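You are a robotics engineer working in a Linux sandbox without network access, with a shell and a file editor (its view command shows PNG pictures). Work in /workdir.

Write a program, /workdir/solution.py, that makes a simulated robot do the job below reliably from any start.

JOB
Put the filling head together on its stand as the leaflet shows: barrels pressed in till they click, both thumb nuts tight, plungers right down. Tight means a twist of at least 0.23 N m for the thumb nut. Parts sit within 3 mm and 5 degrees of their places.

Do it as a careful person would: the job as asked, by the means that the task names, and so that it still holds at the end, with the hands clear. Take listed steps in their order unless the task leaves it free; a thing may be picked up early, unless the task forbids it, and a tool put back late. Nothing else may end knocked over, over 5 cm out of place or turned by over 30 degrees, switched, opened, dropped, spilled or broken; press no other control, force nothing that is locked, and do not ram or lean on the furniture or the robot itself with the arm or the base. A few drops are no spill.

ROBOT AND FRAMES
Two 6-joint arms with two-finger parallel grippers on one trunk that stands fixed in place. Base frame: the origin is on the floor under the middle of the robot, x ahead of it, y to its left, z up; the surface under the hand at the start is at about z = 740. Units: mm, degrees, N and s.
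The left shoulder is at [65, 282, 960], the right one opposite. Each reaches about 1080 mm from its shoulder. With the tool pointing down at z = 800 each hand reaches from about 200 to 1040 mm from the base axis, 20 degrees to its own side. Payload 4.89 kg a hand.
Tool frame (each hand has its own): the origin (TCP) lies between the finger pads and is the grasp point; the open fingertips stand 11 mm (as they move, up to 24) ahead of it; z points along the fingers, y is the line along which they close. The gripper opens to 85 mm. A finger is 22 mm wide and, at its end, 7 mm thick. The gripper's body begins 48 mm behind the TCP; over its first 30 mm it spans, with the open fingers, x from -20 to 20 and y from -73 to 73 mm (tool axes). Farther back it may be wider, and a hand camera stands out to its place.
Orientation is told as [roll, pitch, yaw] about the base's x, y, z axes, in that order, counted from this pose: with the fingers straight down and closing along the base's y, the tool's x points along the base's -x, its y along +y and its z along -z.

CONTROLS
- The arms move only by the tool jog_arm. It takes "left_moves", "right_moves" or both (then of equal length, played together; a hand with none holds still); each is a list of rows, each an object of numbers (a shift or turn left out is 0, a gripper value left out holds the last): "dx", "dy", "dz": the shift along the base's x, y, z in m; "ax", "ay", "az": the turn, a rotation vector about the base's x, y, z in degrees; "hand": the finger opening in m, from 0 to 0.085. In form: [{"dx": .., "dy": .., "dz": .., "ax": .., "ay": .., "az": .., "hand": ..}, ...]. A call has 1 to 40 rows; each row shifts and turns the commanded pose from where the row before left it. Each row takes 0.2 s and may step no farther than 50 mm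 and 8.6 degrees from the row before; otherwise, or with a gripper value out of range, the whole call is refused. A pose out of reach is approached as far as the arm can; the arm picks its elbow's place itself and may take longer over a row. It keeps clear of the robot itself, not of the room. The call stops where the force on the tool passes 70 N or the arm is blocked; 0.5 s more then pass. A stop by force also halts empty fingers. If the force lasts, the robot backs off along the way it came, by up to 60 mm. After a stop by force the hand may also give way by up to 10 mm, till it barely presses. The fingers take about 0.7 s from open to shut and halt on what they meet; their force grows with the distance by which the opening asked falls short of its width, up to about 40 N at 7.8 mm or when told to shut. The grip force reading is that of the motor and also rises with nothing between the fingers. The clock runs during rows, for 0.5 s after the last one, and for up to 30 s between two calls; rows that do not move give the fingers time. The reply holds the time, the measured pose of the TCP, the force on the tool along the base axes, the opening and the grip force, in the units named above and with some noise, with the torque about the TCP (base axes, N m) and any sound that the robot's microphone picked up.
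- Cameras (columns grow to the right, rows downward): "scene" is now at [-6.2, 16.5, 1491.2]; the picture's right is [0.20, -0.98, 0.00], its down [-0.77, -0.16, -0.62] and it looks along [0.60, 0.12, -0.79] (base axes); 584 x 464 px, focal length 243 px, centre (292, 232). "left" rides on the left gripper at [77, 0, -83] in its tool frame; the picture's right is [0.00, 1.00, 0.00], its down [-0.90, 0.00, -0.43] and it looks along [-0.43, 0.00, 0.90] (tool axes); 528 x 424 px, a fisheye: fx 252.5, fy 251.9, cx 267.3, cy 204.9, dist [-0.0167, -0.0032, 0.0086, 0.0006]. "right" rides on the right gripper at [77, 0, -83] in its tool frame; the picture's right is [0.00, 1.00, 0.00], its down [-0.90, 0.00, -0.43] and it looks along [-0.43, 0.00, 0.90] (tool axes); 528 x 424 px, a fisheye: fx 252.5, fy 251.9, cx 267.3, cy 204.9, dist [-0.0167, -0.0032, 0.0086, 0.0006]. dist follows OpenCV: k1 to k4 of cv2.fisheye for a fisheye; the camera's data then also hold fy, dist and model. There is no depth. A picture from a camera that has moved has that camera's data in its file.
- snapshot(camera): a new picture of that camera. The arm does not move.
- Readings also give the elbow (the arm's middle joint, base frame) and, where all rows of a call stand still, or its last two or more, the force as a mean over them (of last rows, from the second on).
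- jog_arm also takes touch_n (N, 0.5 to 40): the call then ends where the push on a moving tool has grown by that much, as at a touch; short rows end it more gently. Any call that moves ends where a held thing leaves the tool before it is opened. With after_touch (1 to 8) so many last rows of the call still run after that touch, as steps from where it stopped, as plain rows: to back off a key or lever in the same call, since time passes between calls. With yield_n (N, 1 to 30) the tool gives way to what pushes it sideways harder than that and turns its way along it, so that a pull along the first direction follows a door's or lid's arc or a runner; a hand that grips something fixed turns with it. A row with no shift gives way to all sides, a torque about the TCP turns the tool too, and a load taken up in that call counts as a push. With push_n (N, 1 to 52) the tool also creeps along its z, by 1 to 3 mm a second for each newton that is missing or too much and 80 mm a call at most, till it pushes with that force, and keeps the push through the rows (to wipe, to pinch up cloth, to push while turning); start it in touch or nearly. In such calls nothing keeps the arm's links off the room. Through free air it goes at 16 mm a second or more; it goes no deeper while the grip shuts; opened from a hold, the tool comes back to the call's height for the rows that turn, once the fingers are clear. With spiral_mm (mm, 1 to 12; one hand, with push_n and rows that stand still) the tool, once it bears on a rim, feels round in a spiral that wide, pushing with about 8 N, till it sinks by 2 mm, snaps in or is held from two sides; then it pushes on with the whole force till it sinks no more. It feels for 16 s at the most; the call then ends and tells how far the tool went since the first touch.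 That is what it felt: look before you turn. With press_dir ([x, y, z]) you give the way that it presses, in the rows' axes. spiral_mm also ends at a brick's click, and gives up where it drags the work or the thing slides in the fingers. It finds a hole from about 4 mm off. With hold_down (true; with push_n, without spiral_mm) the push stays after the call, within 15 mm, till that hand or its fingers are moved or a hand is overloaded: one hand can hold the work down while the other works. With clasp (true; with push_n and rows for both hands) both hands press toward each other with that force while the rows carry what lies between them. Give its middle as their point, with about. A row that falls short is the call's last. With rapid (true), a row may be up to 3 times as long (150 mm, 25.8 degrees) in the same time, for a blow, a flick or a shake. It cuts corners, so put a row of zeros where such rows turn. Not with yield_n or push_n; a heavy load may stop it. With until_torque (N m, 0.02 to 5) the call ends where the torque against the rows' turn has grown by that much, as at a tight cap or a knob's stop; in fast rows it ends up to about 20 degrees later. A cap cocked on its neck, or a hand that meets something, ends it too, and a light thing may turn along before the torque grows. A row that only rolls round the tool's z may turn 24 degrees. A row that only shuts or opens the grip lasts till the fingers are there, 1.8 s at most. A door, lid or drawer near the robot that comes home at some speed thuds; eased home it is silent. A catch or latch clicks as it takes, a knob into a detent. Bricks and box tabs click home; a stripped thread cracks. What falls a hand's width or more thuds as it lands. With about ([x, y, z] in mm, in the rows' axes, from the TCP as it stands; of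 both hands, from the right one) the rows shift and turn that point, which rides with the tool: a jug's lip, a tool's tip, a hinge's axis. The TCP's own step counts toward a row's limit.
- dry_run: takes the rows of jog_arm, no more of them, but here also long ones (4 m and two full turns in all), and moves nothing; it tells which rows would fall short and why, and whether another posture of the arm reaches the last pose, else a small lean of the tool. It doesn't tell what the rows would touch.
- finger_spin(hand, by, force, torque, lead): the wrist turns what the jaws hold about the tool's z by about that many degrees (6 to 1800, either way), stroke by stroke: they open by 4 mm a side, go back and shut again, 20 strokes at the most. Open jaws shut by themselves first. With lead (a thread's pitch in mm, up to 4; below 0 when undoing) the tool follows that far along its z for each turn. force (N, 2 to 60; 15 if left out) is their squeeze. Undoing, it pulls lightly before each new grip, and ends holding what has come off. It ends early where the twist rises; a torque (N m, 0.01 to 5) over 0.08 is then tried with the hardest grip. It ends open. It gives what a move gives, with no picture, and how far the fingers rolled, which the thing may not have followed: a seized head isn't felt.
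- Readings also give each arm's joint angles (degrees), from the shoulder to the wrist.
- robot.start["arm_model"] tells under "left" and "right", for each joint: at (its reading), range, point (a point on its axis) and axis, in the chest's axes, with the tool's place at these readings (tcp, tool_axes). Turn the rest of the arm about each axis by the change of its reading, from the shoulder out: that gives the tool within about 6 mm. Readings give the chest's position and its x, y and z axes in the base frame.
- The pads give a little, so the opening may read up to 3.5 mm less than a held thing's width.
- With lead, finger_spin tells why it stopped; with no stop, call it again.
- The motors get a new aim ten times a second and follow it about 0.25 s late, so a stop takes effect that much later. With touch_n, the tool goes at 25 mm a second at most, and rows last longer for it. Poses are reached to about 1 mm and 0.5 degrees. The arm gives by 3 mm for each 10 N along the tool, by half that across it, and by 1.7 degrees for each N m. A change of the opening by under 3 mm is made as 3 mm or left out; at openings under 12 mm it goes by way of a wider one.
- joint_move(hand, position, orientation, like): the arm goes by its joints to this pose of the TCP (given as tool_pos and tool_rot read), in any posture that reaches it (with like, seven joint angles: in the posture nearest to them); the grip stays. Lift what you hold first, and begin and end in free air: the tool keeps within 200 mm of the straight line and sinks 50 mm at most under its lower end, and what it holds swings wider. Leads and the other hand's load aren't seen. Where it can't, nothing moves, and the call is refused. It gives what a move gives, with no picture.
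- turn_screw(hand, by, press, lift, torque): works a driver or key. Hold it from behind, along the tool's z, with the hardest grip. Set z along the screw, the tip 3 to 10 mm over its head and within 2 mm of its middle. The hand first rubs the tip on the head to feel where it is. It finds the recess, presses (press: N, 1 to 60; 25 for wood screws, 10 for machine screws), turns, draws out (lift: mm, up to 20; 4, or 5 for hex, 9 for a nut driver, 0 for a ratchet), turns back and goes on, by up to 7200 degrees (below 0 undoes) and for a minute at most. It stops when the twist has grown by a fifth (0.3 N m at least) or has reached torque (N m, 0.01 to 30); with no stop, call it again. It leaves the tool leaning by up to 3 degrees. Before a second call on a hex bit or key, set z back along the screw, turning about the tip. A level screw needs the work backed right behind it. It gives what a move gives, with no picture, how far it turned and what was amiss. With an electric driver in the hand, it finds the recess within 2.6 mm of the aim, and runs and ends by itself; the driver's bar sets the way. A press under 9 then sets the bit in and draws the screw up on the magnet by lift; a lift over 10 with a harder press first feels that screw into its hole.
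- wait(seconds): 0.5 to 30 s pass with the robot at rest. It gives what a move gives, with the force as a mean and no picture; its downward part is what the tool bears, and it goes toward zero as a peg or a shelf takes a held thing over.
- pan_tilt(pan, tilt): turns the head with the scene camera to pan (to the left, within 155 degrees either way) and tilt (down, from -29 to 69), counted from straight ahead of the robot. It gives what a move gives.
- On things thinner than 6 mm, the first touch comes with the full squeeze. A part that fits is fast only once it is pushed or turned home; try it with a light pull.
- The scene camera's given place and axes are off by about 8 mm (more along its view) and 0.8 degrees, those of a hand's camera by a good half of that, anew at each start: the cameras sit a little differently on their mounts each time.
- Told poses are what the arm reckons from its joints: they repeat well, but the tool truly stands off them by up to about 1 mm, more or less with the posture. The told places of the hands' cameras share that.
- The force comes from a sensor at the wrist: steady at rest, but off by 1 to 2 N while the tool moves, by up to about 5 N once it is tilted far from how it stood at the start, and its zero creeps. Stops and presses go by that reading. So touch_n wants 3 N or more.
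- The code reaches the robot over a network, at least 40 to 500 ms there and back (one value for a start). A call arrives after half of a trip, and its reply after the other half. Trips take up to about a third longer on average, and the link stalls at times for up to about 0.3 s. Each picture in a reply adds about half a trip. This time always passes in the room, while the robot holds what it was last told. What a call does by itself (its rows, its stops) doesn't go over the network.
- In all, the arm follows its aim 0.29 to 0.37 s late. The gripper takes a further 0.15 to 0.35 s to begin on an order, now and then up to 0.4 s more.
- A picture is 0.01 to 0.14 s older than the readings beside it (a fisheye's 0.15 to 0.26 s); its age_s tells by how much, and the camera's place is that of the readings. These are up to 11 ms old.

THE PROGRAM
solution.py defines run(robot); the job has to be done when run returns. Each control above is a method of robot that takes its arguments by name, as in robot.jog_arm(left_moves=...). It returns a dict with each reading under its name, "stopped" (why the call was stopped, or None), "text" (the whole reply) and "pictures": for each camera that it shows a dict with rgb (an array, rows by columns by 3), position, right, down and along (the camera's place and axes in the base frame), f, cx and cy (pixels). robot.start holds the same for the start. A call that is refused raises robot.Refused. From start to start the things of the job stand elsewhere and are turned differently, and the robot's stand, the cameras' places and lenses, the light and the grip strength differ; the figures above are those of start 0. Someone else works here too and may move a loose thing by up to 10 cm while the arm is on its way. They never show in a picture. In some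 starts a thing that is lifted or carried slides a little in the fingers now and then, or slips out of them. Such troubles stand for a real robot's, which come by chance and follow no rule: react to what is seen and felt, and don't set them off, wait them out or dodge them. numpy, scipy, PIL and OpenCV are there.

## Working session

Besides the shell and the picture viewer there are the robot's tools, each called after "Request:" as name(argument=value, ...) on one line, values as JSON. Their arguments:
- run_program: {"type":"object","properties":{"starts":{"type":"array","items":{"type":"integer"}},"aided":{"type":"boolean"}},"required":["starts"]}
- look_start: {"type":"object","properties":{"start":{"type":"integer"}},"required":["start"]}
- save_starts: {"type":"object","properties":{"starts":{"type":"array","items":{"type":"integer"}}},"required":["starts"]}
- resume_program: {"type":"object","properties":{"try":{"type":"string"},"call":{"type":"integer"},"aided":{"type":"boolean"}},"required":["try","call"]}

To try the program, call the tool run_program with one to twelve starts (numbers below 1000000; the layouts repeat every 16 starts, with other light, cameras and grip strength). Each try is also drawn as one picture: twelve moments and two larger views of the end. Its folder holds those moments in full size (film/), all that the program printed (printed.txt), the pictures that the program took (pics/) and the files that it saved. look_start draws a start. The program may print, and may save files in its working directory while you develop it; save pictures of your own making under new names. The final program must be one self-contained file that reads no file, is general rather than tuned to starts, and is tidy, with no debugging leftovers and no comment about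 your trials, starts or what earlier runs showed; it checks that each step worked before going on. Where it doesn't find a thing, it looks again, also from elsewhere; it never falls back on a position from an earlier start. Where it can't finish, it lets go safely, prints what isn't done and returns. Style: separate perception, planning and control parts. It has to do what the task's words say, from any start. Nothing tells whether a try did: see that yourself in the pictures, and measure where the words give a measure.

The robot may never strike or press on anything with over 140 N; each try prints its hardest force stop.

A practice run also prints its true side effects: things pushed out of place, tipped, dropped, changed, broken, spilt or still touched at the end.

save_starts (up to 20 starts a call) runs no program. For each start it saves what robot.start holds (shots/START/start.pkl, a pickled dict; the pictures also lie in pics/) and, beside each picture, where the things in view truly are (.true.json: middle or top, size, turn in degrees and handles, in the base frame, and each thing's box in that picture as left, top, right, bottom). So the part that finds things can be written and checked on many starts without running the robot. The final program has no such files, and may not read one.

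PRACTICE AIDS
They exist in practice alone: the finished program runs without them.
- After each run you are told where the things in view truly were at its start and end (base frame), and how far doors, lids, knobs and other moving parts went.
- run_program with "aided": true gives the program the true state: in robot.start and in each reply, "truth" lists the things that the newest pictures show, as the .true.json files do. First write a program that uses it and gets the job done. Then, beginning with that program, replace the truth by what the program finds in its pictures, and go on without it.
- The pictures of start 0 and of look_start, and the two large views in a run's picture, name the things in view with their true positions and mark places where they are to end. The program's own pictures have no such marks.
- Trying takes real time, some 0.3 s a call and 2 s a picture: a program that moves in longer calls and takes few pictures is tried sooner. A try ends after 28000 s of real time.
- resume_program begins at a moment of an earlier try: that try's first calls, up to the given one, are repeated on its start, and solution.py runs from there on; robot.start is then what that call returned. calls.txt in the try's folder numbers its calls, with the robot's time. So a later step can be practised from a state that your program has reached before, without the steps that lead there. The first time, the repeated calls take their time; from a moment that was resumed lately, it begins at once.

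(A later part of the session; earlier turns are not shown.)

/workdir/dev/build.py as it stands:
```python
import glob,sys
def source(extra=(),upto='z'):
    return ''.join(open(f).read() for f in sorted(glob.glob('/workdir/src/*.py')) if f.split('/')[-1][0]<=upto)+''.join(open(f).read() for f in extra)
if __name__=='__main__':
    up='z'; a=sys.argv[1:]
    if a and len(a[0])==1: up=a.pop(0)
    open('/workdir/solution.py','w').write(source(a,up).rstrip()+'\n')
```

```bash
cd /workdir; cat src/o_*.py dev/rec.py
```

```text
# ======================================================================================================
# The job
# ======================================================================================================

# Poses (x, y, z, yaw, lean) in the station's frame from which the left hand surveys it; the right mirrors them.
SURVEY = [(-150, 230, 300, 0, -15), (90, 260, 320, -60, -10), (50, 70, 310, 10, -8), (-30, 10, 215, -80, -10),
          (-30, -40, 215, 80, -10), (-150, 40, 170, 0, 25), (-20, 215, 175, 0, -15)]
OUTSKIRTS = [(-260, 60, 260, 0, -20), (-230, 400, 280, 30, -15), (60, 430, 300, 0, -10), (200, 330, 330, -70, 0)]

HOVER = 14.0
CLICK_FORCE, PLUNGER_FORCE = 22.0, 14.0
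NUT_PITCH, NUT_THREAD, NUT_TORQUE = 1.25, 5.0, 0.4


def centred(kind, held, grip):
    """A part's pose in the tool, once the closing jaws have centred and squared it."""
    planned = grip.tool.inverse()
    pitch = angle_about(planned.axis, held.axis * np.sign(held.axis @ planned.axis), Y) if abs(planned.axis[1]) < 0.5 else 0
    axes = turn(pitch * Y) @ planned.R
    anchor = np.r_[0, 0, np.clip(grip.tool.to_world([0, 0, 15])[2], -kind.skin[:, 2].max(), kind.skin[:, 2].max())]
    seen = held.to_world(anchor * np.sign(held.axis @ planned.axis))
    return Pose([seen[0], planned.to_world(anchor)[1], seen[2]] - axes @ anchor, axes)


class Job:
    def __init__(self, robot):
        readings = dict(robot.start)
        self.hands = [Hand(robot, side, readings) for side in ("left", "right")]
        self.first_views = [hand.view(robot.start["pictures"][hand.side]) for hand in self.hands]
        self.scene = self.planner = None

    # Getting about

    def travel(self, hand, goal, opening=None):
        """Takes the hand by a clear way to the goal, and gives it this opening."""
        if hand is not self.planner.active:
            for other in self.hands:
                if other is not hand and norm(other.pose.p - other.park.p) > 20:
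                    self.planner.active = other
                    self.travel(other, other.park)
            self.planner.active = hand
        space = self.planner.space(hand, [hand.part], clearance=6)
        corners = space.route(hand.pose, goal, hand.opening, hand.load)
        if corners is None and opening is not None:
            corners = space.route(hand.pose, goal, opening)
            if corners:
                hand.let_go(opening)
        if corners is None:
            raise Mishap(f"the {hand.side} arm has no clear way")
        hand.follow(corners, 16 if hand.part else 24, opening)

    def withdraw(self, hand):
        """Backs the hand out of a tight place, by touch."""
        for _ in range(3):
            space = self.planner.space(hand, [hand.part], clearance=-10)
            if space.gap(hand.pose, hand.opening, hand.load) > 6 and hand.pose.p[2] > self.scene.table + 55:
                break
            ways = [Z] if hand.part else [Z, -hand.pose.axis, unit(Z - hand.pose.axis)]
            way = max(ways, key=lambda way: sum(max(-9, space.gap(hand.pose.shifted(step * way), hand.opening))
                                                for step in (8, 16, 28, 40)))
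            hand.feel(40 * way, 5, touch=15)

    # Looking

    def tour(self, stops):
        """Views from the given poses, taken by each hand in turn."""
        views = []
        for hand in sorted(self.hands, key=lambda hand: hand is not self.planner.active):
            for x, y, z, yaw, lean in stops:
                goal = self.scene.station * Pose([x, hand.sign * y, z], hand_axes(hand.sign * yaw, lean))
                if self.planner.space(hand, parked=True).gap(goal, hand.opening) > 5:
                    self.travel(hand, goal)
                    views.append(hand.look())
        return views

    def survey(self):
        """Finds the station, calibrates the cameras on it and enters all that stands on the table."""
        views = self.first_views
        for _ in range(3):
            station, score = find_station_roughly(views)
            self.scene = Scene(station)
            self.scene.surroundings = [block(260, 0, 180, 700, 0, LEAFLET_HEIGHT if score > 0.5 else 400).moved(station)]
            self.planner = Planner(self.scene, self.hands)
            if score < 0.5:
                views = [self.look_from_above(hand) for hand in self.hands]
                continue
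            views = self.tour(SURVEY)
            station, quality = calibrate(views, station)
            if quality > 0.5:
                break
        else:
            raise Mishap("the stand wasn't found")
        self.scene = self.planner.scene = Scene(station)
        views += self.first_views
        find_surroundings(self.scene, views)
        for kind in (PLATE, PLUNGER, NOZZLE, BARREL, NUT):
            self.scene.parts += find_parts(kind, self.scene, views, len(kind.seats))
        find_clutter(self.scene, views)

    def look_from_above(self, hand):
        hand.follow([Pose([hand.pose.p[0] % 200 + 420, 170 * hand.sign, TABLE_HEIGHT + 400], TOOL_DOWN)], 24)
        return hand.look()

    def look_round(self, kind, pose, count, without=()):
        """Views of a place from so many sides."""
        views = []
        for _ in range(count):
            for hand in sorted(self.hands, key=lambda hand: hand is not self.planner.active):
                goal = self.planner.viewpoint(hand, kind, pose, [view.pose.p for view in views], without)
                if goal:
                    self.travel(hand, goal)
                    views.append(hand.look())
                    break
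        return views

    def missing(self, kind):
        return len(kind.seats) - sum(part.kind is kind for part in self.scene.parts)

    def search(self, kind, last_seen=None):
        """Looks for the parts of this kind that the scene lacks: near where one was, then all over the table."""
        views = []
        if last_seen is not None:
            views = self.look_round(kind, Pose([*last_seen[:2], self.scene.table + 12]), 3)
            self.scene.parts += find_parts(kind, self.scene, views, self.missing(kind), last_seen)
        for stops in (SURVEY, OUTSKIRTS):
            if self.missing(kind):
                views += self.tour(stops)
                self.scene.parts += find_parts(kind, self.scene, views, self.missing(kind))

    def find_again(self, part):
        self.scene.parts.remove(part)
        self.search(part.kind, part.pose.to_world(part.kind.blob))

    # Picking up and laying down

    def grasp(self, pick):
        """Looks at the part once more and grips it; False if it isn't where the pick was planned."""
        hand, part = pick.hand, pick.part
        self.travel(hand, pick.tool.shifted(pick.approach), pick.opening)
        fit = fit_again(part, hand.look(), self.scene)
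        if not fit.sound:
            print(f"The {part.kind.name} isn't where it was; looking for it.")
            self.planner.failed.append(pick.tool)
            self.find_again(part)
            return False
        tool = fit.pose * part.pose.inverse() * pick.tool
        if part.kind.round and abs(part.pose.axis[2]) > 0.9:
            tool = pick.tool.shifted(fit.pose.to_world(part.kind.blob) - part.pose.to_world(part.kind.blob))
        part.pose = fit.pose
        if self.planner.space(hand, [part], clearance=0).gap(tool, pick.opening, None, 1) < -0.3:
            return False
        hand.settle(tool.shifted(pick.approach))
        ahead = tool.p - hand.pose.p
        left = hand.feel(ahead - 7 * unit(ahead), 5)
        if left < 2:
            left = hand.feel(tool.p - hand.pose.p, 1.5)
        if left < 2:
            hand.shut()
            if abs(hand.opening - pick.grip.width + 0.3) < 1.3:
                hand.hold(part, centred(part.kind, hand.pose.inverse() * part.pose, pick.grip))
                return True
            hand.let_go(pick.opening)
        print(f"The fingers didn't get a good hold of the {part.kind.name}; looking again.")
        self.planner.failed.append(pick.tool)
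        hand.feel(tool.p + pick.approach - hand.pose.p, 5, touch=15)
        self.find_again(part)
        return False

    def lift(self, pick):
        for shift in pick.lift:
            if pick.hand.feel(shift, 5, touch=10) > 5:
                raise Mishap(f"the {pick.part.kind.name} is caught")

    def release(self, hand, retreat):
        hand.let_go(hand.opening + RELEASE)
        hand.feel(retreat, 5, touch=10)

    def lay_out(self, hand, seat=None):
        """Lays the held part on the open table and finds it there again."""
        part = hand.part
        placement = seat and self.planner.laying_out(hand, part, hand.held, hand.width, seat)
        placement = placement or self.planner.laying_out(hand, part, hand.held, hand.width, None)
        if not placement:
            raise Mishap(f"there is no room to lay the {part.kind.name} down")
        self.travel(hand, placement.tool.shifted(30 * Z))
        if hand.feel(-20 * Z, 4) < 2:
            hand.feel(-14 * Z, 1.2, touch=4)
        self.release(hand, placement.retreat)
        self.find_again(part)

    # Fitting

    def line_up(self, hand, seat):
        """Brings the held part upright just over its seat, as the camera shows it to sit in the fingers."""
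        part, kind, looked = hand.part, hand.part.kind, False
        for _ in range(4):
            space = self.planner.space(hand, [part])
            best = best_placement(space, kind, hand.held, seat, hand.pose if looked else None)
            if not best or contact_length(kind.body, hand.held) < 4:
                return None
            hover = best[1].tool.shifted((kind.entry + HOVER - best[1].short) * Z)
            if not (looked and norm(hover.p - hand.pose.p) < 3 and angle(part.pose.axis * np.sign(part.pose.axis[2]), Z) < 2.5):
                self.travel(hand, hover)
                fit = fit_held(part, hand.pose, [hand.look()], self.scene)
                if not fit.sound:
                    return None
                hand.held, part.pose, looked = hand.pose.inverse() * fit.pose, fit.pose, True
            else:
                hand.settle(hover)
                return best[1]
        return None

    def lower(self, hand, seat, short):
        """Lowers the held part by touch till it is so far short of its seat; False if it won't go in."""
        kind = hand.part.kind

        def height():
            return hand.part.pose.p[2] - seat.p[2]

        hand.feel(-(height() - kind.entry - 3) * Z, 4)
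        for _ in range(3):
            stretches = [(kind.entry - 4, 1.2), (short + 7, 3)] if kind.entry > 30 else []
            for level, pace in stretches + [(short, 1.2)]:
                if height() > level and hand.feel(-(height() - level) * Z, pace) > 1.5:
                    break
            if height() < short + 2.5:
                return True
            hand.feel_for_hole(10)
        return height() < short + 2.5

    def press_home(self, hand, force):
        """Pushes the held part down till the push has grown by this much."""
        hand.feel(-(force + 6) * Z, 1.2, touch=force)

    def tighten(self, hand, seat):
        """Screws the nut down till it is tight; False if it doesn't get tight."""
        turned = 0
        for _ in range(4):
            rolled, tight = hand.screw(1800, NUT_PITCH, NUT_TORQUE)
            turned += rolled
            if tight:
                return True
        return False

    def fit(self, hand, index):
        """Fits the held part to that seat and makes sure that it sits there."""
        part, kind = hand.part, hand.part.kind
        seat, clicks = self.scene.seat(kind, index), hand.clicks
        for _ in range(3):
            if self.seat_of(part) == index:
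                placement = Placement(hand.pose, 0, -45 * hand.pose.axis)
            else:
                placement = self.line_up(hand, seat)
            if not placement:
                break
            if self.lower(hand, seat, NUT_THREAD if kind is NUT else placement.short):
                done = self.make_fast(hand, seat, clicks)
                self.release(hand, placement.retreat)
                return self.check(hand, part, index, done)
            print(f"The {kind.name} didn't go in; lining it up again.")
            hand.feel((seat.p[2] + kind.entry + HOVER - part.pose.p[2]) * Z, 4, touch=15)
        self.lay_out(hand, seat)

    def make_fast(self, hand, seat, clicks):
        """What the lowered part still needs: a click, a tight twist or a last push. False if that fails."""
        kind = hand.part.kind
        if kind is NUT:
            return self.tighten(hand, seat)
        if kind is BARREL:
            for force in (CLICK_FORCE, 1.6 * CLICK_FORCE):
                if hand.clicks == clicks:
                    self.press_home(hand, force)
            return hand.clicks > clicks
        if kind is not NOZZLE:
            self.press_home(hand, PLUNGER_FORCE if kind is PLUNGER else 8)
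        return True

    def seat_of(self, part):
        """The open seat in which a part already stands, if not yet home; or None."""
        for index in self.scene.open_seats(part.kind):
            x, y, z = self.scene.seat(part.kind, index).to_local(part.pose.p)
            if np.hypot(x, y) < 3 and -4 < z < part.kind.entry - 2 and abs(part.pose.axis[2]) > 0.98:
                return index
        return None

    def check(self, hand, part, index, done):
        """Looks whether the part sits in its seat, and enters it there if so."""
        kind, seat = part.kind, self.scene.seat(part.kind, index)
        views = [hand.look()]
        for more in (0, 2):
            views += self.look_round(kind, seat, more, [part])
            fit = fit_upright(Evidence(kind, views, self.scene.solids([part])), seat, kind.entry)
            if fit.sound and norm(fit.pose.p - seat.p) < 2 and done:
                part.pose, part.seat = seat, index
                return
        print(f"The {kind.name} isn't home yet.")
        if fit.sound:
            part.pose = fit.pose
        else:
            self.find_again(part)

    def advance(self, kind):
        """One move toward filling the next seat of this kind."""
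        if not self.scene.loose(kind):
            self.search(kind)
        parts = self.scene.loose(kind)
        if not parts:
            raise Mishap(f"no {kind.name} is to be found")
        begun = [part for part in parts if self.seat_of(part) is not None]
        index = self.seat_of(begun[0]) if begun else self.scene.open_seats(kind)[0]
        seat = self.scene.seat(kind, index)
        plan = self.planner.next_pick(begun[:1] or parts, seat)
        if not plan:
            self.find_again(parts[0])
            raise Mishap(f"no {kind.name} can be gripped")
        pick, direct = plan
        if not self.grasp(pick):
            return
        if not (begun and direct):
            self.lift(pick)
        if direct:
            self.fit(pick.hand, index)
        else:
            self.lay_out(pick.hand, seat if pick.part.kind is kind else None)

    def recover(self, mishap):
        """Frees the hands after a mishap, and finds what they lost."""
        for hand in self.hands:
            part = hand.part
            if part and isinstance(mishap, Dropped):
                hand.part = None
                hand.jog(4 * STILL)
                self.withdraw(hand)
                self.find_again(part)
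            elif hand is self.planner.active:
                self.withdraw(hand)
                if part:
                    self.lay_out(hand)

    def assemble(self):
        self.survey()
        for kind in KINDS:
            mishap = None
            for _ in range(8 + 4 * len(kind.seats)):
                try:
                    if mishap:
                        self.recover(mishap)
                    mishap = None
                    if self.scene.open_seats(kind):
                        self.advance(kind)
                except Mishap as new:
                    print(f"Mishap: {new}.")
                    mishap = new
            if self.scene.open_seats(kind):
                return

    def finish(self):
        """Lets go, clears the hands and prints what isn't done."""
        for hand in self.hands if self.planner else []:
            try:
                self.withdraw(hand)
                self.travel(hand, hand.park)
            except Mishap as mishap:
                print(f"Mishap: {mishap}.")
        fitted = [(part.kind, part.seat) for part in self.scene.parts] if self.scene else []
        undone = [f"{kind.name} {index + 1}" for kind in KINDS for index in range(len(kind.seats))
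                  if (kind, index) not in fitted]
        print("Not done: " + ", ".join(undone) + "." if undone else "The filling head is put together.")


def run(robot):
    job = Job(robot)
    try:
        job.assemble()
    except Mishap as mishap:
        print(f"Mishap: {mishap}.")
    finally:
        job.finish()


# ---- development recorder (not part of the final program)
import pickle, time, traceback
LOG=open('log.txt','w'); CALLS=[]; TRUTH=[[]]; CUR=[None]
def log(*a): print(*a,file=LOG,flush=True)
_print=print
def fmt(v,n=1): return '['+' '.join(f'{x:.{n}f}' for x in v)+']'
class Rec:
    def __init__(s,r): s._r=r; s.start=r.start; s.Refused=r.Refused; s.n=0
    def __getattr__(s,name):
        def f(**kw):
            s.n+=1; rep=getattr(s._r,name)(**kw); small=dict(rep)
            if rep.get('pictures'): small['pictures']={k:{**p,'rgb':cv2.imencode('.png',np.asarray(p['rgb']))[1].tobytes()} for k,p in rep['pictures'].items()}
            CALLS.append((name,kw,small)); TRUTH[0]=rep.get('truth') or TRUTH[0]
            if name=='snapshot': log(f'  #{s.n} snap',kw['camera']); return rep
            h=kw.get('hand') or ('left' if 'left_moves' in kw else 'right'); rows=kw.get(h+'_moves',[])
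            opt={k:v for k,v in kw.items() if not k.endswith('_moves')}
            extra=[l for l in rep['text'].split('\n') if not l.startswith(('left','right','chest','head','clock','stopped'))]
            log(f"  #{s.n} t{rep['clock']:.0f} {h[0]} {name[:3]} {len(rows)} {opt or ''} {fmt(rep[h+'_tool_pos'])} F{fmt(rep[h+'_ft_force'],0)} w{rep[h+'_width']}",(rep['stopped'] or '')[:200],extra or '')
            return rep
        return f
NAMES={'nozzle':'filling nozzle','barrel':'dosing barrel','guide plate':'guide plate','thumb nut':'thumb nut','plunger':'dosing plunger'}
def vs_truth(kind,pose):
    T=[t for t in TRUTH[0] if t['name']==NAMES[kind.name]]
    if not T: return ''
    t=min(T,key=lambda t:norm(pose.p-t['centre'])); a=angle(pose.axis,Z)
    return f"err{fmt(pose.p-t['centre'])} tilt {a:.1f}/{t['tilt']}"
def spy(name,show):
    old=globals()[name]
    def new(*a,**k):
        t=time.process_time(); r=old(*a,**k); log(name,show(r,*a),f'({time.process_time()-t:.1f}s)')
        if name in('fit_again','fit_held','fit_upright','find_parts','calibrate'):
            J=CUR[0]; CALLS.append(('note',name,dict(parts=[(p.kind.name,p.pose.p,p.pose.R,p.seat) for p in J.scene.parts],which=[i for i,p in enumerate(J.scene.parts) if p is a[0]],station=(J.scene.station.p,J.scene.station.R),
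              cams={h.side:(h.camera.mount.p,h.camera.mount.R,h.camera.arm_error) for h in J.hands},surround=[(s.pose.p,s.pose.R,s.half) for s in J.scene.surroundings],result=(r.pose.p,r.pose.R) if isinstance(r,Fit) else None)))
        return r
    globals()[name]=new
def showfit(r,kind,before): return f"{kind.name} m{r.match:.2f} s{r.share:.2f} moved{fmt(r.pose.p-before.p)} {angle(r.pose.axis,before.axis):.1f}deg {vs_truth(kind,r.pose)}"
spy('fit_again',lambda r,p,*a:showfit(r,p.kind,p.pose))
spy('fit_held',lambda r,p,*a:showfit(r,p.kind,p.pose))
spy('fit_upright',lambda r,e,pose,rise:showfit(r,e.kind,pose))
spy('find_parts',lambda r,k,sc,*a:k.name+' '+'; '.join(fmt(sc.station.to_local(p.pose.p),0)+f'{angle(p.pose.axis,Z):.0f}' for p in r))
spy('calibrate',lambda r,*a:f'{fmt(r[0].p)} yaw {bearing(r[0].R[:,0]):.2f} q{r[1]:.2f} '+' '.join(fmt(h.camera.arm_error) for h in CUR[0].hands))
def spym(cls,name,show):
    old=getattr(cls,name)
    def new(s,*a,**k):
        t=time.process_time(); r=old(s,*a,**k); log(name,show(r,*a),f'({time.process_time()-t:.1f}s)'); return r
    setattr(cls,name,new)
spym(Planner,'next_pick',lambda r,*a:r and f"=== {r[0].part.kind.name} {r[0].hand.side} direct={r[1]} at{fmt(CUR[0].scene.station.to_local(r[0].part.pose.p),0)} slant{angle(r[0].grip.tool.axis,-Z):.0f} w{r[0].grip.width} open{r[0].opening} lean{angle(r[0].tool.axis,-Z):.0f} camz{r[0].grip.tool.R[2,0]:.1f} lift{len(r[0].lift)}")
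spym(Planner,'laying_out',lambda r,*a:r and fmt(CUR[0].scene.station.to_local(r.tool.p),0))
spym(Job,'line_up',lambda r,*a:r and f'short{r.short} az{bearing(r.tool.axis):.0f}')
spym(Job,'lower',lambda r,hand,seat,short:f'{r} part-seat {fmt(hand.part.pose.p-seat.p)}')
def print(*a,**k):
    _print(*a,**k)
    if 'file' not in k: _print('!!!',*a,file=LOG,flush=True)
_run=run; _init=Job.__init__
def __init(s,r): CUR[0]=s; _init(s,r)
Job.__init__=__init
def run(robot):
    t=time.time()
    try: _run(Rec(robot))
    except BaseException: print(traceback.format_exc()[-1200:])
    finally:
        log('real',round(time.time()-t),'cpu',round(time.process_time()))
        pickle.dump(dict(start=robot.start,calls=CALLS),open('calls.pkl','wb'))
```

```bash
cd /workdir; cp solution.py tmp/solution_collector.py; python3 dev/build.py dev/rec.py; python3 -c "import solution" && rm -f log.txt; ls runs
```

```text
002_start0
003_start0
004_start0
005_start0
006_start0
007_start0
008_start0
009_start0
009_start1
009_start2
009_start3
009_start4
009_start5
009_start6
009_start7
010_start10
010_start11
010_start12
010_start13
010_start14
010_start15
010_start8
010_start9
```

Request:
run_program(starts=[0,1,2], aided=true)

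```text
start 0: the program ran to its end; ended at 1230 s after 324 calls; force stops 0; side effects: none; picture: runs/011_start0/film.png
truly, at the start (base frame, mm): filling nozzle middle [426.0, 327.0, 754.0], turned 89.0 degrees; dosing plunger middle [634.0, -106.0, 803.0], turned -90.0 degrees; filling nozzle middle [477.0, 228.0, 754.0], turned -102.0 degrees; dosing plunger middle [634.0, -150.0, 803.0], turned -90.0 degrees; filling nozzle middle [715.0, 349.0, 754.0], turned -73.0 degrees; dosing plunger middle [634.0, -194.0, 803.0], turned -90.0 degrees; guide plate middle [504.0, 65.0, 760.0], turned -90.0 degrees; dosing barrel middle [578.0, 367.0, 751.0], turned -150.0 degrees; dosing barrel middle [614.0, 298.0, 755.0], turned 164.0 degrees; dosing barrel middle [662.0, 213.0, 754.0], turned 7.0 degrees; thumb nut middle [418.0, 40.0, 748.0], turned 92.0 degrees; thumb nut middle [546.0, -166.0, 748.0], turned -134.0 degrees; battery cell middle [629.0, -348.0, 778.0], turned -90.0 degrees; battery cell middle [629.0, -392.0, 778.0], turned -90.0 degrees; cell cover middle [539.0, -370.0, 748.0], turned -90.0 degrees; leaflet middle [878.0, 26.0, 873.0], turned -92.0 degrees
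truly, at the end (base frame, mm): filling nozzle middle [624.0, 65.0, 801.0], turned 168.0 degrees; dosing plunger middle [624.0, 65.0, 875.0], turned 165.0 degrees; filling nozzle middle [624.0, 107.0, 801.0], turned -125.0 degrees; dosing plunger middle [624.0, 23.0, 875.0], turned 163.0 degrees; filling nozzle middle [624.0, 23.0, 801.0], turned 124.0 degrees; dosing plunger middle [623.0, 108.0, 875.0], turned 135.0 degrees; guide plate middle [624.0, 65.0, 884.0], turned 90.0 degrees; dosing barrel middle [624.0, 65.0, 858.0], turned 168.0 degrees; dosing barrel middle [624.0, 107.0, 858.0], turned 174.0 degrees; dosing barrel middle [624.0, 23.0, 858.0], turned -156.0 degrees; thumb nut middle [624.0, -29.0, 896.0], turned -33.0 degrees; thumb nut middle [624.0, 159.0, 896.0], turned -88.0 degrees; vaporiser body middle [569.0, -540.0, 778.0], turned -90.0 degrees; cell cover middle [539.0, -370.0, 748.0], turned -90.0 degrees; battery cell middle [629.0, -392.0, 778.0], turned -90.0 degrees; battery cell middle [629.0, -348.0, 778.0], turned -90.0 degrees
The filling head is put together.

start 1: the program ran to its end; ended at 3602 s after 1024 calls; force stops 0; side effects: none; picture: runs/011_start1/film.png
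truly, at the start (base frame, mm): filling nozzle middle [717.0, 156.0, 754.0], turned -160.0 degrees; dosing plunger middle [634.0, -156.0, 803.0], turned -90.0 degrees; filling nozzle middle [622.0, 177.0, 751.0], turned 40.0 degrees; dosing plunger middle [634.0, -200.0, 803.0], turned -90.0 degrees; filling nozzle middle [432.0, 219.0, 754.0], turned 89.0 degrees; dosing plunger middle [634.0, -244.0, 803.0], turned -90.0 degrees; guide plate middle [504.0, 15.0, 760.0], turned -90.0 degrees; dosing barrel middle [680.0, 279.0, 752.0], turned -31.0 degrees; dosing barrel middle [689.0, 212.0, 751.0], turned 42.0 degrees; dosing barrel middle [717.0, 99.0, 751.0], turned 82.0 degrees; thumb nut middle [546.0, -165.0, 748.0], turned -55.0 degrees; thumb nut middle [425.0, -168.0, 748.0], turned 41.0 degrees; battery cell middle [629.0, -398.0, 778.0], turned -90.0 degrees; battery cell middle [629.0, -442.0, 778.0], turned -90.0 degrees; cell cover middle [539.0, -420.0, 748.0], turned -90.0 degrees; leaflet middle [877.0, -16.0, 873.0], turned -91.0 degrees
truly, at the end (base frame, mm): filling nozzle middle [624.0, 57.0, 801.0], turned -130.0 degrees; dosing plunger middle [634.0, -156.0, 803.0], turned -90.0 degrees; filling nozzle middle [624.0, -27.0, 801.0], turned 146.0 degrees; dosing plunger middle [634.0, -200.0, 803.0], turned -90.0 degrees; filling nozzle middle [624.0, 15.0, 801.0], turned 163.0 degrees; dosing plunger middle [634.0, -244.0, 803.0], turned -90.0 degrees; guide plate middle [536.0, -8.0, 753.0], turned 83.0 degrees; dosing barrel middle [624.0, 15.0, 858.0], turned 180.0 degrees; dosing barrel middle [624.0, -27.0, 858.0], turned 167.0 degrees; dosing barrel middle [624.0, 57.0, 858.0], turned 155.0 degrees; thumb nut middle [546.0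, -165.0, 748.0], turned -55.0 degrees; thumb nut middle [425.0, -168.0, 748.0], turned 41.0 degrees; cell cover middle [539.0, -420.0, 748.0], turned -90.0 degrees; vaporiser body middle [569.0, -590.0, 778.0], turned -90.0 degrees; battery cell middle [629.0, -442.0, 778.0], turned -90.0 degrees; battery cell middle [629.0, -398.0, 778.0], turned -90.0 degrees
Mishap: the guide plate slipped out of the left hand.
Mishap: no guide plate can be gripped.
Mishap: no guide plate can be gripped.
Mishap: no guide plate can be gripped.
Mishap: no guide plate can be gripped.
Mishap: no guide plate can be gripped.
Mishap: no guide plate can be gripped.
Mishap: no guide plate can be gripped.
Mishap: no guide plate can be gripped.
Mishap: no guide plate can be gripped.
Mishap: no guide plate is to be found.
Mishap: no guide plate can be gripped.
Not done: guide plate 1, thumb nut 1, thumb nut 2, plunger 1, plunger 2, plunger 3.

start 2: the program ran to its end; ended at 2783 s after 893 calls; force stops 1, the hardest at 72 N; side effects: none; picture: runs/011_start2/film.png
truly, at the start (base frame, mm): filling nozzle middle [534.0, 107.0, 754.0], turned 71.0 degrees; dosing plunger middle [734.0, -156.0, 803.0], turned -90.0 degrees; filling nozzle middle [651.0, 106.0, 754.0], turned 101.0 degrees; dosing plunger middle [734.0, -200.0, 803.0], turned -90.0 degrees; filling nozzle middle [465.0, -66.0, 754.0], turned 31.0 degrees; dosing plunger middle [734.0, -244.0, 803.0], turned -90.0 degrees; guide plate middle [604.0, 15.0, 760.0], turned -90.0 degrees; dosing barrel middle [730.0, 314.0, 754.0], turned 130.0 degrees; dosing barrel middle [878.0, 270.0, 751.0], turned -29.0 degrees; dosing barrel middle [691.0, 195.0, 751.0], turned -11.0 degrees; thumb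 nut middle [654.0, -213.0, 748.0], turned 122.0 degrees; thumb nut middle [515.0, -316.0, 748.0], turned -122.0 degrees; cell cover middle [639.0, -420.0, 748.0], turned -90.0 degrees; battery cell middle [729.0, -398.0, 778.0], turned -90.0 degrees; battery cell middle [729.0, -442.0, 778.0], turned -90.0 degrees
truly, at the end (base frame, mm): filling nozzle middle [724.0, -27.0, 801.0], turned 120.0 degrees; dosing plunger middle [698.0, 6.0, 848.0], turned 127.0 degrees; filling nozzle middle [724.0, 57.0, 801.0], turned -132.0 degrees; dosing plunger middle [724.0, -27.0, 875.0], turned 40.0 degrees; filling nozzle middle [724.0, 15.0, 801.0], turned -171.0 degrees; dosing plunger middle [724.0, 15.0, 875.0], turned 14.0 degrees; guide plate middle [724.0, 15.0, 884.0], turned 90.0 degrees; dosing barrel middle [724.0, -27.0, 858.0], turned -1.0 degrees; dosing barrel middle [724.0, 15.0, 858.0], turned 171.0 degrees; dosing barrel middle [724.0, 57.0, 858.0], turned 174.0 degrees; thumb nut middle [724.0, 109.0, 896.0], turned 152.0 degrees; thumb nut middle [724.0, -79.0, 896.0], turned -48.0 degrees
The barrel isn't where it was; looking for it.
The plunger didn't go in; lining it up again.
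The plunger didn't go in; lining it up again.
The plunger isn't home yet.
The fingers didn't get a good hold of the plunger; looking again.
The fingers didn't get a good hold of the plunger; looking again.
The fingers didn't get a good hold of the plunger; looking again.
Mishap: no plunger can be gripped.
The plunger isn't where it was; looking for it.
Mishap: the plunger is caught.
Mishap: the plunger slipped out of the left hand.
Mishap: the left arm didn't get where it was sent: stopped in row 15 (left hand): the held thing left the tool; the commanded pose is now the measured one.
Mishap: no plunger is to be found.
Mishap: no plunger is to be found.
Mishap: no plunger is to be found.
Mishap: no plunger is to be found.
Mishap: no plunger is to be found.
Mishap: no plunger is to be found.
Mishap: no plunger is to be found.
Mishap: no plunger is to be found.
Mishap: no plunger is to be found.
Not done: plunger 3.
```

```bash
cd /workdir; ls runs/011_start0; grep -v '^  #' runs/011_start0/log.txt | cut -c1-200
```

```text
calls.pkl
calls.txt
film
film.png
log.txt
pics
printed.txt
solution.py
calibrate [624.4 64.9 740.0] yaw -0.01 q0.86 [0.4 -0.1 0.1] [-0.4 0.1 -0.1] (3.5s)
fit_upright guide plate m0.64 s0.69 moved[0.1 -0.1 -0.3] 0.5deg err[0.4 -0.2 -0.3] tilt 0.5/0 (0.2s)
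find_parts guide plate [-120 -0 20]1 (1.5s)
fit_upright plunger m0.84 s0.70 moved[0.3 -0.6 0.5] 0.5deg err[0.6 -0.7 0.5] tilt 0.5/0 (0.1s)
fit_upright plunger m0.86 s0.64 moved[0.2 -0.4 -0.2] 0.4deg err[0.5 -0.5 -0.2] tilt 0.4/0 (0.2s)
fit_upright plunger m0.86 s0.66 moved[0.3 -0.2 0.1] 0.4deg err[0.6 -0.4 0.1] tilt 0.4/0 (0.2s)
find_parts plunger [10 -260 64]1; [10 -171 63]0; [10 -215 63]0 (1.5s)
fit_upright nozzle m0.00 s0.08 moved[1.1 -0.1 1.4] 0.1deg err[148.4 -163.2 48.4] tilt 0.1/89 (0.2s)
fit_upright nozzle m0.00 s0.11 moved[0.1 0.3 4.1] 1.1deg err[147.4 -204.8 51.1] tilt 1.1/89 (0.2s)
fit_upright nozzle m0.00 s0.06 moved[0.4 0.1 2.3] 0.5deg err[147.7 -121.0 49.2] tilt 0.5/89 (0.2s)
find_parts nozzle [-147 163 14]89; [91 284 14]90; [-198 262 14]89 (33.7s)
fit_upright barrel m0.07 s0.15 moved[0.4 1.4 2.2] 2.3deg err[-27.2 24.3 32.2] tilt 2.3/95 (0.2s)
fit_upright barrel m0.14 s0.21 moved[0.1 1.5 2.3] 1.7deg err[20.5 -16.6 31.3] tilt 1.7/84 (0.2s)
fit_upright barrel m0.10 s0.19 moved[1.9 0.4 3.1] 3.0deg err[22.3 26.3 32.1] tilt 3.0/84 (0.2s)
find_parts barrel [-10 234 14]84; [38 148 13]96; [-45 302 11]90 (3.6s)
find_parts thumb nut [-78 -231 8]0; [-206 -25 8]0 (3.4s)
next_pick === nozzle left direct=True at[-198 262 14] slant55 w28.0 open44.0 lean34 camz-0.8 lift1 (1.5s)
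fit_again nozzle m0.89 s0.66 moved[-0.2 0.2 -0.0] 0.8deg err[0.4 -0.2 -0.3] tilt 89.5/89 (0.2s)
fit_held nozzle m0.86 s0.67 moved[1.3 0.1 -0.2] 0.6deg err[2.5 -0.6 0.3] tilt 0.6/1 (0.3s)
line_up short5 az-15 (0.6s)
lower True part-seat [2.4 -0.1 0.6] (0.0s)
fit_upright nozzle m0.86 s0.56 moved[0.8 0.5 0.1] 0.5deg err[1.1 0.3 0.1] tilt 0.5/0 (0.0s)
next_pick === nozzle left direct=True at[91 284 14] slant55 w28.0 open44.0 lean35 camz-0.8 lift1 (1.3s)
fit_again nozzle m0.88 s0.65 moved[-0.4 0.1 -0.0] 0.1deg err[0.4 -0.5 -0.3] tilt 89.5/89 (0.3s)
fit_held nozzle m0.85 s0.57 moved[1.0 -1.0 -0.2] 0.3deg err[1.6 -2.0 0.0] tilt 0.5/1 (0.4s)
fit_held nozzle m0.84 s0.60 moved[0.2 -0.1 -0.1] 0.6deg err[1.9 -2.3 -0.2] tilt 1.0/0 (0.3s)
line_up short8 az-60 (1.2s)
lower True part-seat [0.3 -1.1 9.6] (0.0s)
fit_upright nozzle m0.84 s0.53 moved[0.4 -0.0 0.3] 1.7deg err[0.7 -0.2 0.3] tilt 1.7/0 (0.0s)
next_pick === nozzle left direct=False at[-147 163 14] slant105 w12 open28 lean16 camz-1.0 lift1 (0.2s)
fit_again nozzle m0.88 s0.60 moved[-0.3 -0.0 -0.0] 0.5deg err[0.6 0.0 -0.3] tilt 89.5/89 (0.2s)
laying_out [-251 93 31] (2.3s)
fit_upright nozzle m0.00 s0.00 moved[0.0 0.0 0.0] 0.0deg err[0.4 41.9 -0.0] tilt 0.0/0 (0.0s)
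find_parts nozzle [-256 100 14]89 (1.7s)
next_pick === nozzle right direct=True at[-256 100 14] slant55 w28.0 open44.0 lean34 camz-0.8 lift1 (1.0s)
fit_again nozzle m0.88 s0.60 moved[-0.5 0.3 -0.0] 0.1deg err[-0.3 0.2 -0.3] tilt 89.5/89 (0.2s)
fit_held nozzle m0.85 s0.65 moved[1.0 1.2 -0.3] 0.3deg err[0.8 1.7 -0.1] tilt 0.6/1 (0.3s)
line_up short8 az60 (0.6s)
lower True part-seat [0.1 0.9 8.9] (0.0s)
fit_upright nozzle m0.84 s0.54 moved[0.0 0.4 -0.1] 1.4deg err[0.4 0.2 -0.1] tilt 1.4/0 (0.0s)
next_pick === barrel left direct=True at[-45 302 11] slant55 w22.0 open38.0 lean35 camz-0.8 lift1 (0.5s)
fit_again barrel m0.84 s0.60 moved[-0.1 -0.4 -0.0] 0.1deg err[0.8 -0.1 -0.3] tilt 90.0/90 (0.2s)
fit_held barrel m0.93 s0.56 moved[0.5 -0.1 -0.1] 0.9deg err[2.1 -0.1 0.6] tilt 0.8/180 (0.2s)
line_up short0 az-15 (0.6s)
lower True part-seat [1.0 -0.2 1.6] (0.0s)
fit_upright barrel m0.87 s0.57 moved[0.2 -0.1 -0.1] 0.5deg err[0.6 -0.2 -0.1] tilt 0.5/180 (0.0s)
next_pick === barrel left direct=True at[38 148 13] slant65 w22.0 open38.0 lean31 camz-0.9 lift1 (0.4s)
fit_again barrel m0.80 s0.61 moved[-0.1 0.4 -0.0] 0.2deg err[0.2 0.6 -0.5] tilt 95.6/95 (0.2s)
fit_held barrel m0.93 s0.54 moved[-0.0 0.3 0.1] 1.2deg err[1.4 0.2 0.4] tilt 1.3/1 (0.2s)
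line_up short0 az15 (0.5s)
lower True part-seat [-1.9 1.2 1.0] (0.0s)
fit_upright barrel m0.91 s0.45 moved[0.5 0.7 -0.1] 0.5deg err[0.9 0.6 -0.1] tilt 0.5/0 (0.0s)
next_pick === barrel left direct=True at[-10 234 14] slant55 w22.0 open32.0 lean30 camz-0.8 lift1 (1.1s)
fit_again barrel m0.86 s0.69 moved[0.1 0.0 -0.0] 0.2deg err[0.2 0.6 -1.0] tilt 83.7/84 (0.2s)
fit_held barrel m0.93 s0.57 moved[1.6 -0.2 0.3] 0.8deg err[2.8 -0.6 0.2] tilt 1.2/0 (0.2s)
line_up short0 az-15 (0.8s)
lower True part-seat [-0.4 -0.1 1.2] (0.0s)
fit_upright barrel m0.85 s0.56 moved[0.4 0.5 -0.5] 0.2deg err[0.8 0.4 -0.5] tilt 0.2/0 (0.0s)
next_pick === guide plate left direct=True at[-120 -0 20] slant0 w36.0 open52.0 lean1 camz0.0 lift1 (0.1s)
fit_again guide plate m0.63 s0.48 moved[-0.4 0.4 -0.0] 0.0deg err[0.0 0.2 -0.3] tilt 0.5/0 (0.3s)
fit_held guide plate m0.61 s0.59 moved[0.4 0.0 -0.6] 0.2deg err[1.3 -0.7 -1.3] tilt 0.4/1 (0.3s)
line_up short0 az-101 (0.5s)
lower True part-seat [0.4 -0.5 -0.6] (0.0s)
fit_upright guide plate m0.79 s0.72 moved[0.4 -0.3 -0.7] 0.3deg err[0.8 -0.4 -0.7] tilt 0.3/0 (0.0s)
next_pick === thumb nut left direct=True at[-206 -25 8] slant0 w28.0 open44.0 lean0 camz0.0 lift1 (0.6s)
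fit_again thumb nut m0.71 s0.57 moved[-0.4 0.1 -0.0] 0.0deg err[0.0 0.0 0.5] tilt 0.0/0 (0.2s)
fit_held thumb nut m0.70 s0.43 moved[0.4 -0.1 -0.8] 2.2deg err[1.0 -0.4 -1.4] tilt 1.9/0 (0.2s)
line_up short0 az-15 (0.4s)
lower True part-seat [0.8 -0.0 4.5] (0.0s)
fit_upright thumb nut m0.75 s0.56 moved[1.2 -0.5 -1.5] 1.3deg err[1.6 -0.6 -1.0] tilt 1.3/0 (0.0s)
next_pick === thumb nut left direct=True at[-78 -231 8] slant0 w28.0 open44.0 lean0 camz0.0 lift1 (0.6s)
fit_again thumb nut m0.78 s0.43 moved[0.4 -0.2 -0.0] 0.0deg err[1.1 -0.4 0.5] tilt 0.0/0 (0.2s)
fit_held thumb nut m0.69 s0.40 moved[-0.3 0.2 0.1] 3.0deg err[0.3 -0.5 -0.4] tilt 2.9/1 (0.2s)
fit_held thumb nut m0.70 s0.46 moved[0.0 0.1 -0.0] 0.1deg err[0.9 0.3 -0.8] tilt 0.2/3 (0.2s)
line_up short0 az-15 (0.7s)
lower True part-seat [-0.1 -0.0 5.2] (0.0s)
fit_upright thumb nut m0.72 s0.54 moved[0.6 0.8 -1.0] 1.2deg err[1.0 0.7 -0.5] tilt 1.2/0 (0.0s)
next_pick === plunger left direct=True at[10 -171 63] slant0 w22.0 open38.0 lean0 camz0.0 lift1 (0.7s)
fit_again plunger m0.82 s0.59 moved[-0.6 0.4 -0.0] 0.0deg err[0.0 0.0 0.1] tilt 0.4/0 (0.2s)
fit_held plunger m0.81 s0.50 moved[1.4 -0.4 -1.1] 0.5deg err[1.8 -0.0 -0.7] tilt 0.5/1 (0.2s)
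line_up short0 az159 (0.4s)
lower True part-seat [0.1 0.5 -0.4] (0.0s)
fit_upright plunger m0.80 s0.62 moved[0.2 -0.4 -1.8] 0.1deg err[0.6 -0.5 -1.8] tilt 0.1/0 (0.0s)
next_pick === plunger left direct=True at[10 -215 63] slant0 w22.0 open38.0 lean0 camz0.0 lift1 (1.7s)
fit_again plunger m0.82 s0.58 moved[-0.3 0.7 -0.0] 0.0deg err[0.2 0.2 -0.2] tilt 0.4/0 (0.2s)
fit_held plunger m0.84 s0.53 moved[1.1 -0.4 -2.0] 0.5deg err[2.4 -1.3 -2.2] tilt 0.4/0 (0.2s)
line_up short0 az170 (0.5s)
lower True part-seat [2.5 -0.2 -6.1] (0.1s)
fit_upright plunger m0.81 s0.58 moved[0.0 -0.5 -1.5] 0.5deg err[0.4 -0.6 -1.5] tilt 0.5/0 (0.1s)
next_pick === plunger left direct=True at[10 -260 64] slant0 w22.0 open38.0 lean1 camz0.0 lift1 (0.7s)
fit_again plunger m0.81 s0.53 moved[-0.4 0.9 -0.0] 0.0deg err[0.2 0.2 0.5] tilt 0.5/0 (0.2s)
fit_held plunger m0.81 s0.54 moved[0.4 0.1 0.6] 0.6deg err[0.6 -0.4 1.0] tilt 0.9/1 (0.2s)
line_up short0 az146 (0.6s)
lower True part-seat [0.5 0.4 1.1] (0.0s)
fit_upright plunger m0.80 s0.64 moved[0.5 -0.1 -1.6] 0.5deg err[1.9 -1.3 -1.6] tilt 0.5/0 (0.1s)
!!! The filling head is put together.
real 2576 cpu 89
```

View /workdir/runs/011_start0/film.png

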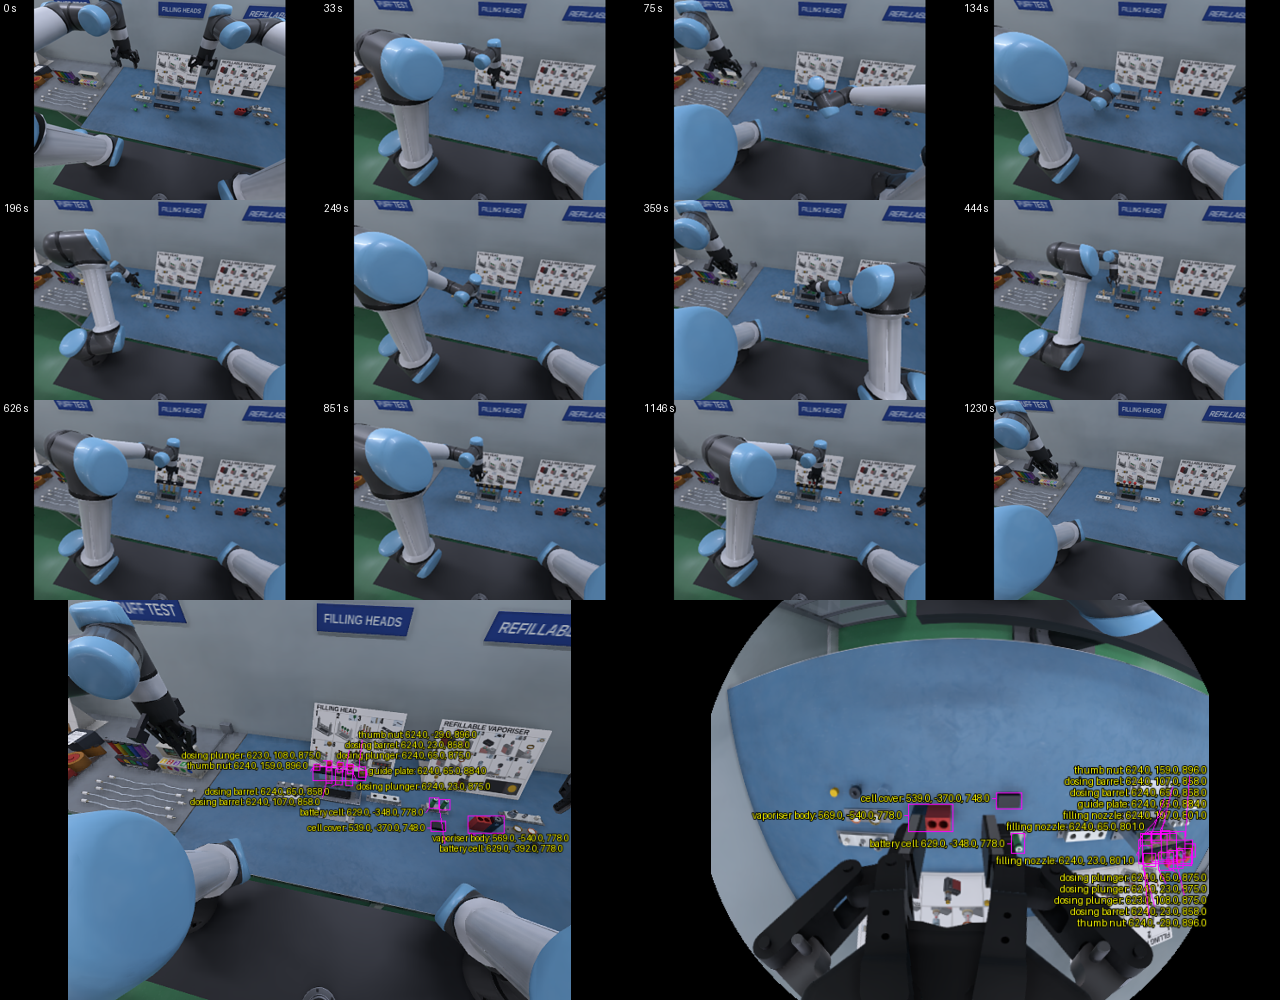

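```bash
cd /workdir; tail -qn1 runs/011_start*/log.txt; ls -la --time-style=full-iso runs/011_start*/log.txt runs/011_start*/solution.py; for s in 0 1 2; do grep -c snap runs/011_start$s/log.txt; done; grep '^  #' runs/011_start0/log.txt | cut -c1-150 | sed -n '1,75p'
```

```text
real 2576 cpu 89
real 11730 cpu 4772
real 6163 cpu 223
-rw-r--r-- 1 agent agent  30043 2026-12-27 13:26:15.406180056 +0000 runs/011_start0/log.txt
-rw-r--r-- 1 agent agent 100315 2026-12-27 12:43:17.203304418 +0000 runs/011_start0/solution.py
-rw-r--r-- 1 agent agent  62718 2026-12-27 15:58:48.730079223 +0000 runs/011_start1/log.txt
-rw-r--r-- 1 agent agent 100315 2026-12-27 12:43:16.442844684 +0000 runs/011_start1/solution.py
-rw-r--r-- 1 agent agent  84051 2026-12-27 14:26:00.626140561 +0000 runs/011_start2/log.txt
-rw-r--r-- 1 agent agent 100315 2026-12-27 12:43:15.534604485 +0000 runs/011_start2/solution.py
57
428
292
  #1 t9 r jog 20  [379.1 -479.9 1119.3] F[-0 0 0] w85.3  
  #2 t12 l jog 7  [469.9 285.5 1040.0] F[-0 -0 0] w85.3  
  #3 snap left
  #4 t16 l jog 13  [709.6 314.9 1059.6] F[-0 -0 0] w85.3  
  #5 snap left
  #6 t20 l jog 13  [670.4 124.3 1050.3] F[-0 0 0] w85.3  
  #7 snap left
  #8 t26 l jog 19  [589.0 64.8 954.9] F[0 -0 0] w85.3  
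  #9 snap left
  #10 t33 l jog 25  [589.9 14.0 954.8] F[-0 0 0] w85.3  
  #11 snap left
  #12 t38 l jog 16  [469.6 95.3 909.9] F[-0 0 -0] w85.3  
  #13 snap left
  #14 t44 l jog 21  [379.7 479.0 1120.8] F[-0 -0 -0] w85.3  
  #15 t48 r jog 16  [470.4 -174.5 1039.2] F[-0 -1 1] w85.3  
  #16 snap right
  #17 t52 r jog 13  [710.2 -205.4 1060.1] F[-1 0 0] w85.3  
  #18 snap right
  #19 t57 r jog 13  [668.8 -14.5 1050.5] F[0 -1 1] w85.3  
  #20 snap right
  #21 t62 r jog 19  [590.3 44.5 955.0] F[-0 0 1] w85.3  
  #22 snap right
  #23 t69 r jog 25  [590.6 95.3 955.0] F[-0 -0 -0] w85.3  
  #24 snap right
  #25 t74 r jog 16  [469.8 15.1 910.1] F[-1 0 -1] w85.3  
  #26 snap right
  #27 t111 r jog 25  [380.1 -479.2 1119.1] F[-0 -0 0] w85.3  
  #28 t117 l jog 20  [424.1 266.4 804.3] F[-0 -0 0] w44.5  
  #29 snap left
  #30 t120 l jog 3  [424.2 266.4 804.4] F[-1 -0 1] w44.5  
  #31 t121 l jog 3  [425.3 266.5 804.2] F[-1 0 0] w44.5  
  #32 t123 l jog 3  [424.3 266.3 804.1] F[-1 -0 0] w44.5  
  #33 t126 l jog 10 {'touch_n': 5.0} [425.0 288.0 772.7] F[-1 -0 0] w44.5  
  #34 t128 l jog 7 {'touch_n': 5.0} [425.1 292.0 767.2] F[-0 0 0] w44.5  
  #35 t131 l jog 3  [425.3 292.0 767.2] F[-1 0 0] w28.1  
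  #36 t134 l jog 10 {'touch_n': 10} [425.3 291.9 806.5] F[-1 0 0] w28.1  
  #37 t143 l jog 39  [610.0 68.0 889.4] F[-0 1 -1] w28.1  
  #38 snap left
  #39 t146 l jog 3  [609.8 68.0 888.3] F[-0 1 -1] w28.1  
  #40 t147 l jog 3  [609.7 69.2 887.4] F[0 1 -1] w28.1  
  #41 t149 l jog 3  [609.8 68.3 888.5] F[-0 1 -1] w28.1  
  #42 t151 l jog 5 {'touch_n': 5.0} [610.0 68.3 876.6] F[0 1 -1] w28.1  
  #43 t154 l jog 8 {'touch_n': 5.0} [609.9 68.3 870.0] F[0 1 -1] w28.1  
  #44 t157 l jog 10 {'touch_n': 5.0} [609.7 68.4 847.6] F[-0 1 -1] w28.1  
  #45 t160 l jog 8 {'touch_n': 5.0} [610.6 68.4 844.8] F[0 1 -1] w28.1 stopped in row 7 (left hand): the force on the tool changed by as much as was a
  #46 t167 l jog 2 {'push_n': 10, 'spiral_mm': 4, 'press_dir': [0, 0, -1]} [611.3 68.7 836.2] F[1 -0 -2] w28.1 stopped in row 2 (left hand): it sank a
  #47 t170 l jog 3  [611.3 68.7 836.2] F[0 1 -1] w32.8  
  #48 t173 l jog 11 {'touch_n': 10} [575.2 78.6 860.8] F[0 1 -1] w32.8  
  #49 snap left
  #50 t184 l jog 39  [698.4 406.9 804.7] F[1 0 -1] w43.9  
  #51 snap left
  #52 t187 l jog 3  [697.6 406.7 804.0] F[1 0 -1] w43.9  
  #53 t189 l jog 3  [697.6 406.7 804.0] F[0 0 -1] w43.9  
  #54 t190 l jog 3  [697.6 406.7 804.0] F[0 0 -1] w43.9  
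  #55 t193 l jog 10 {'touch_n': 5.0} [703.6 385.5 772.9] F[0 0 -1] w43.9  
  #56 t196 l jog 7 {'touch_n': 5.0} [705.6 382.0 767.0] F[0 1 -1] w43.9  
  #57 t198 l jog 3  [705.6 382.1 767.0] F[-0 0 -0] w28.1  
  #58 t201 l jog 10 {'touch_n': 10} [705.4 382.1 807.1] F[0 0 -1] w28.1  
  #59 t210 l jog 40  [643.1 129.1 995.5] F[0 0 -1] w28.1  
  #60 t216 l jog 21  [618.6 32.4 888.0] F[1 1 -1] w28.1  
  #61 snap left
  #62 t218 l jog 3  [617.0 35.3 887.9] F[0 0 -1] w28.1  
  #63 snap left
  #64 t221 l jog 3  [615.6 36.1 888.0] F[0 0 -1] w28.1  
  #65 t223 l jog 3  [616.7 36.5 888.1] F[0 1 -1] w28.1  
  #66 t225 l jog 3  [615.7 35.0 887.6] F[1 1 -1] w28.1  
  #67 t227 l jog 5 {'touch_n': 5.0} [615.6 35.1 876.8] F[0 1 -1] w28.1  
  #68 t229 l jog 8 {'touch_n': 5.0} [615.6 35.1 870.2] F[1 1 -1] w28.1  
  #69 t232 l jog 9 {'touch_n': 5.0} [615.6 35.1 851.2] F[0 0 -1] w28.1  
  #70 t235 l jog 9 {'touch_n': 5.0} [616.2 34.7 845.5] F[2 -0 2] w28.1  
  #71 t237 l jog 3  [616.1 36.1 844.5] F[0 1 -1] w33.3  
  #72 t240 l jog 11 {'touch_n': 10} [616.0 35.6 889.5] F[0 0 -1] w33.3  
  #73 snap left
  #74 t249 l jog 32  [472.9 209.9 814.5] F[0 -1 -0] w28.1  
  #75 snap left
```

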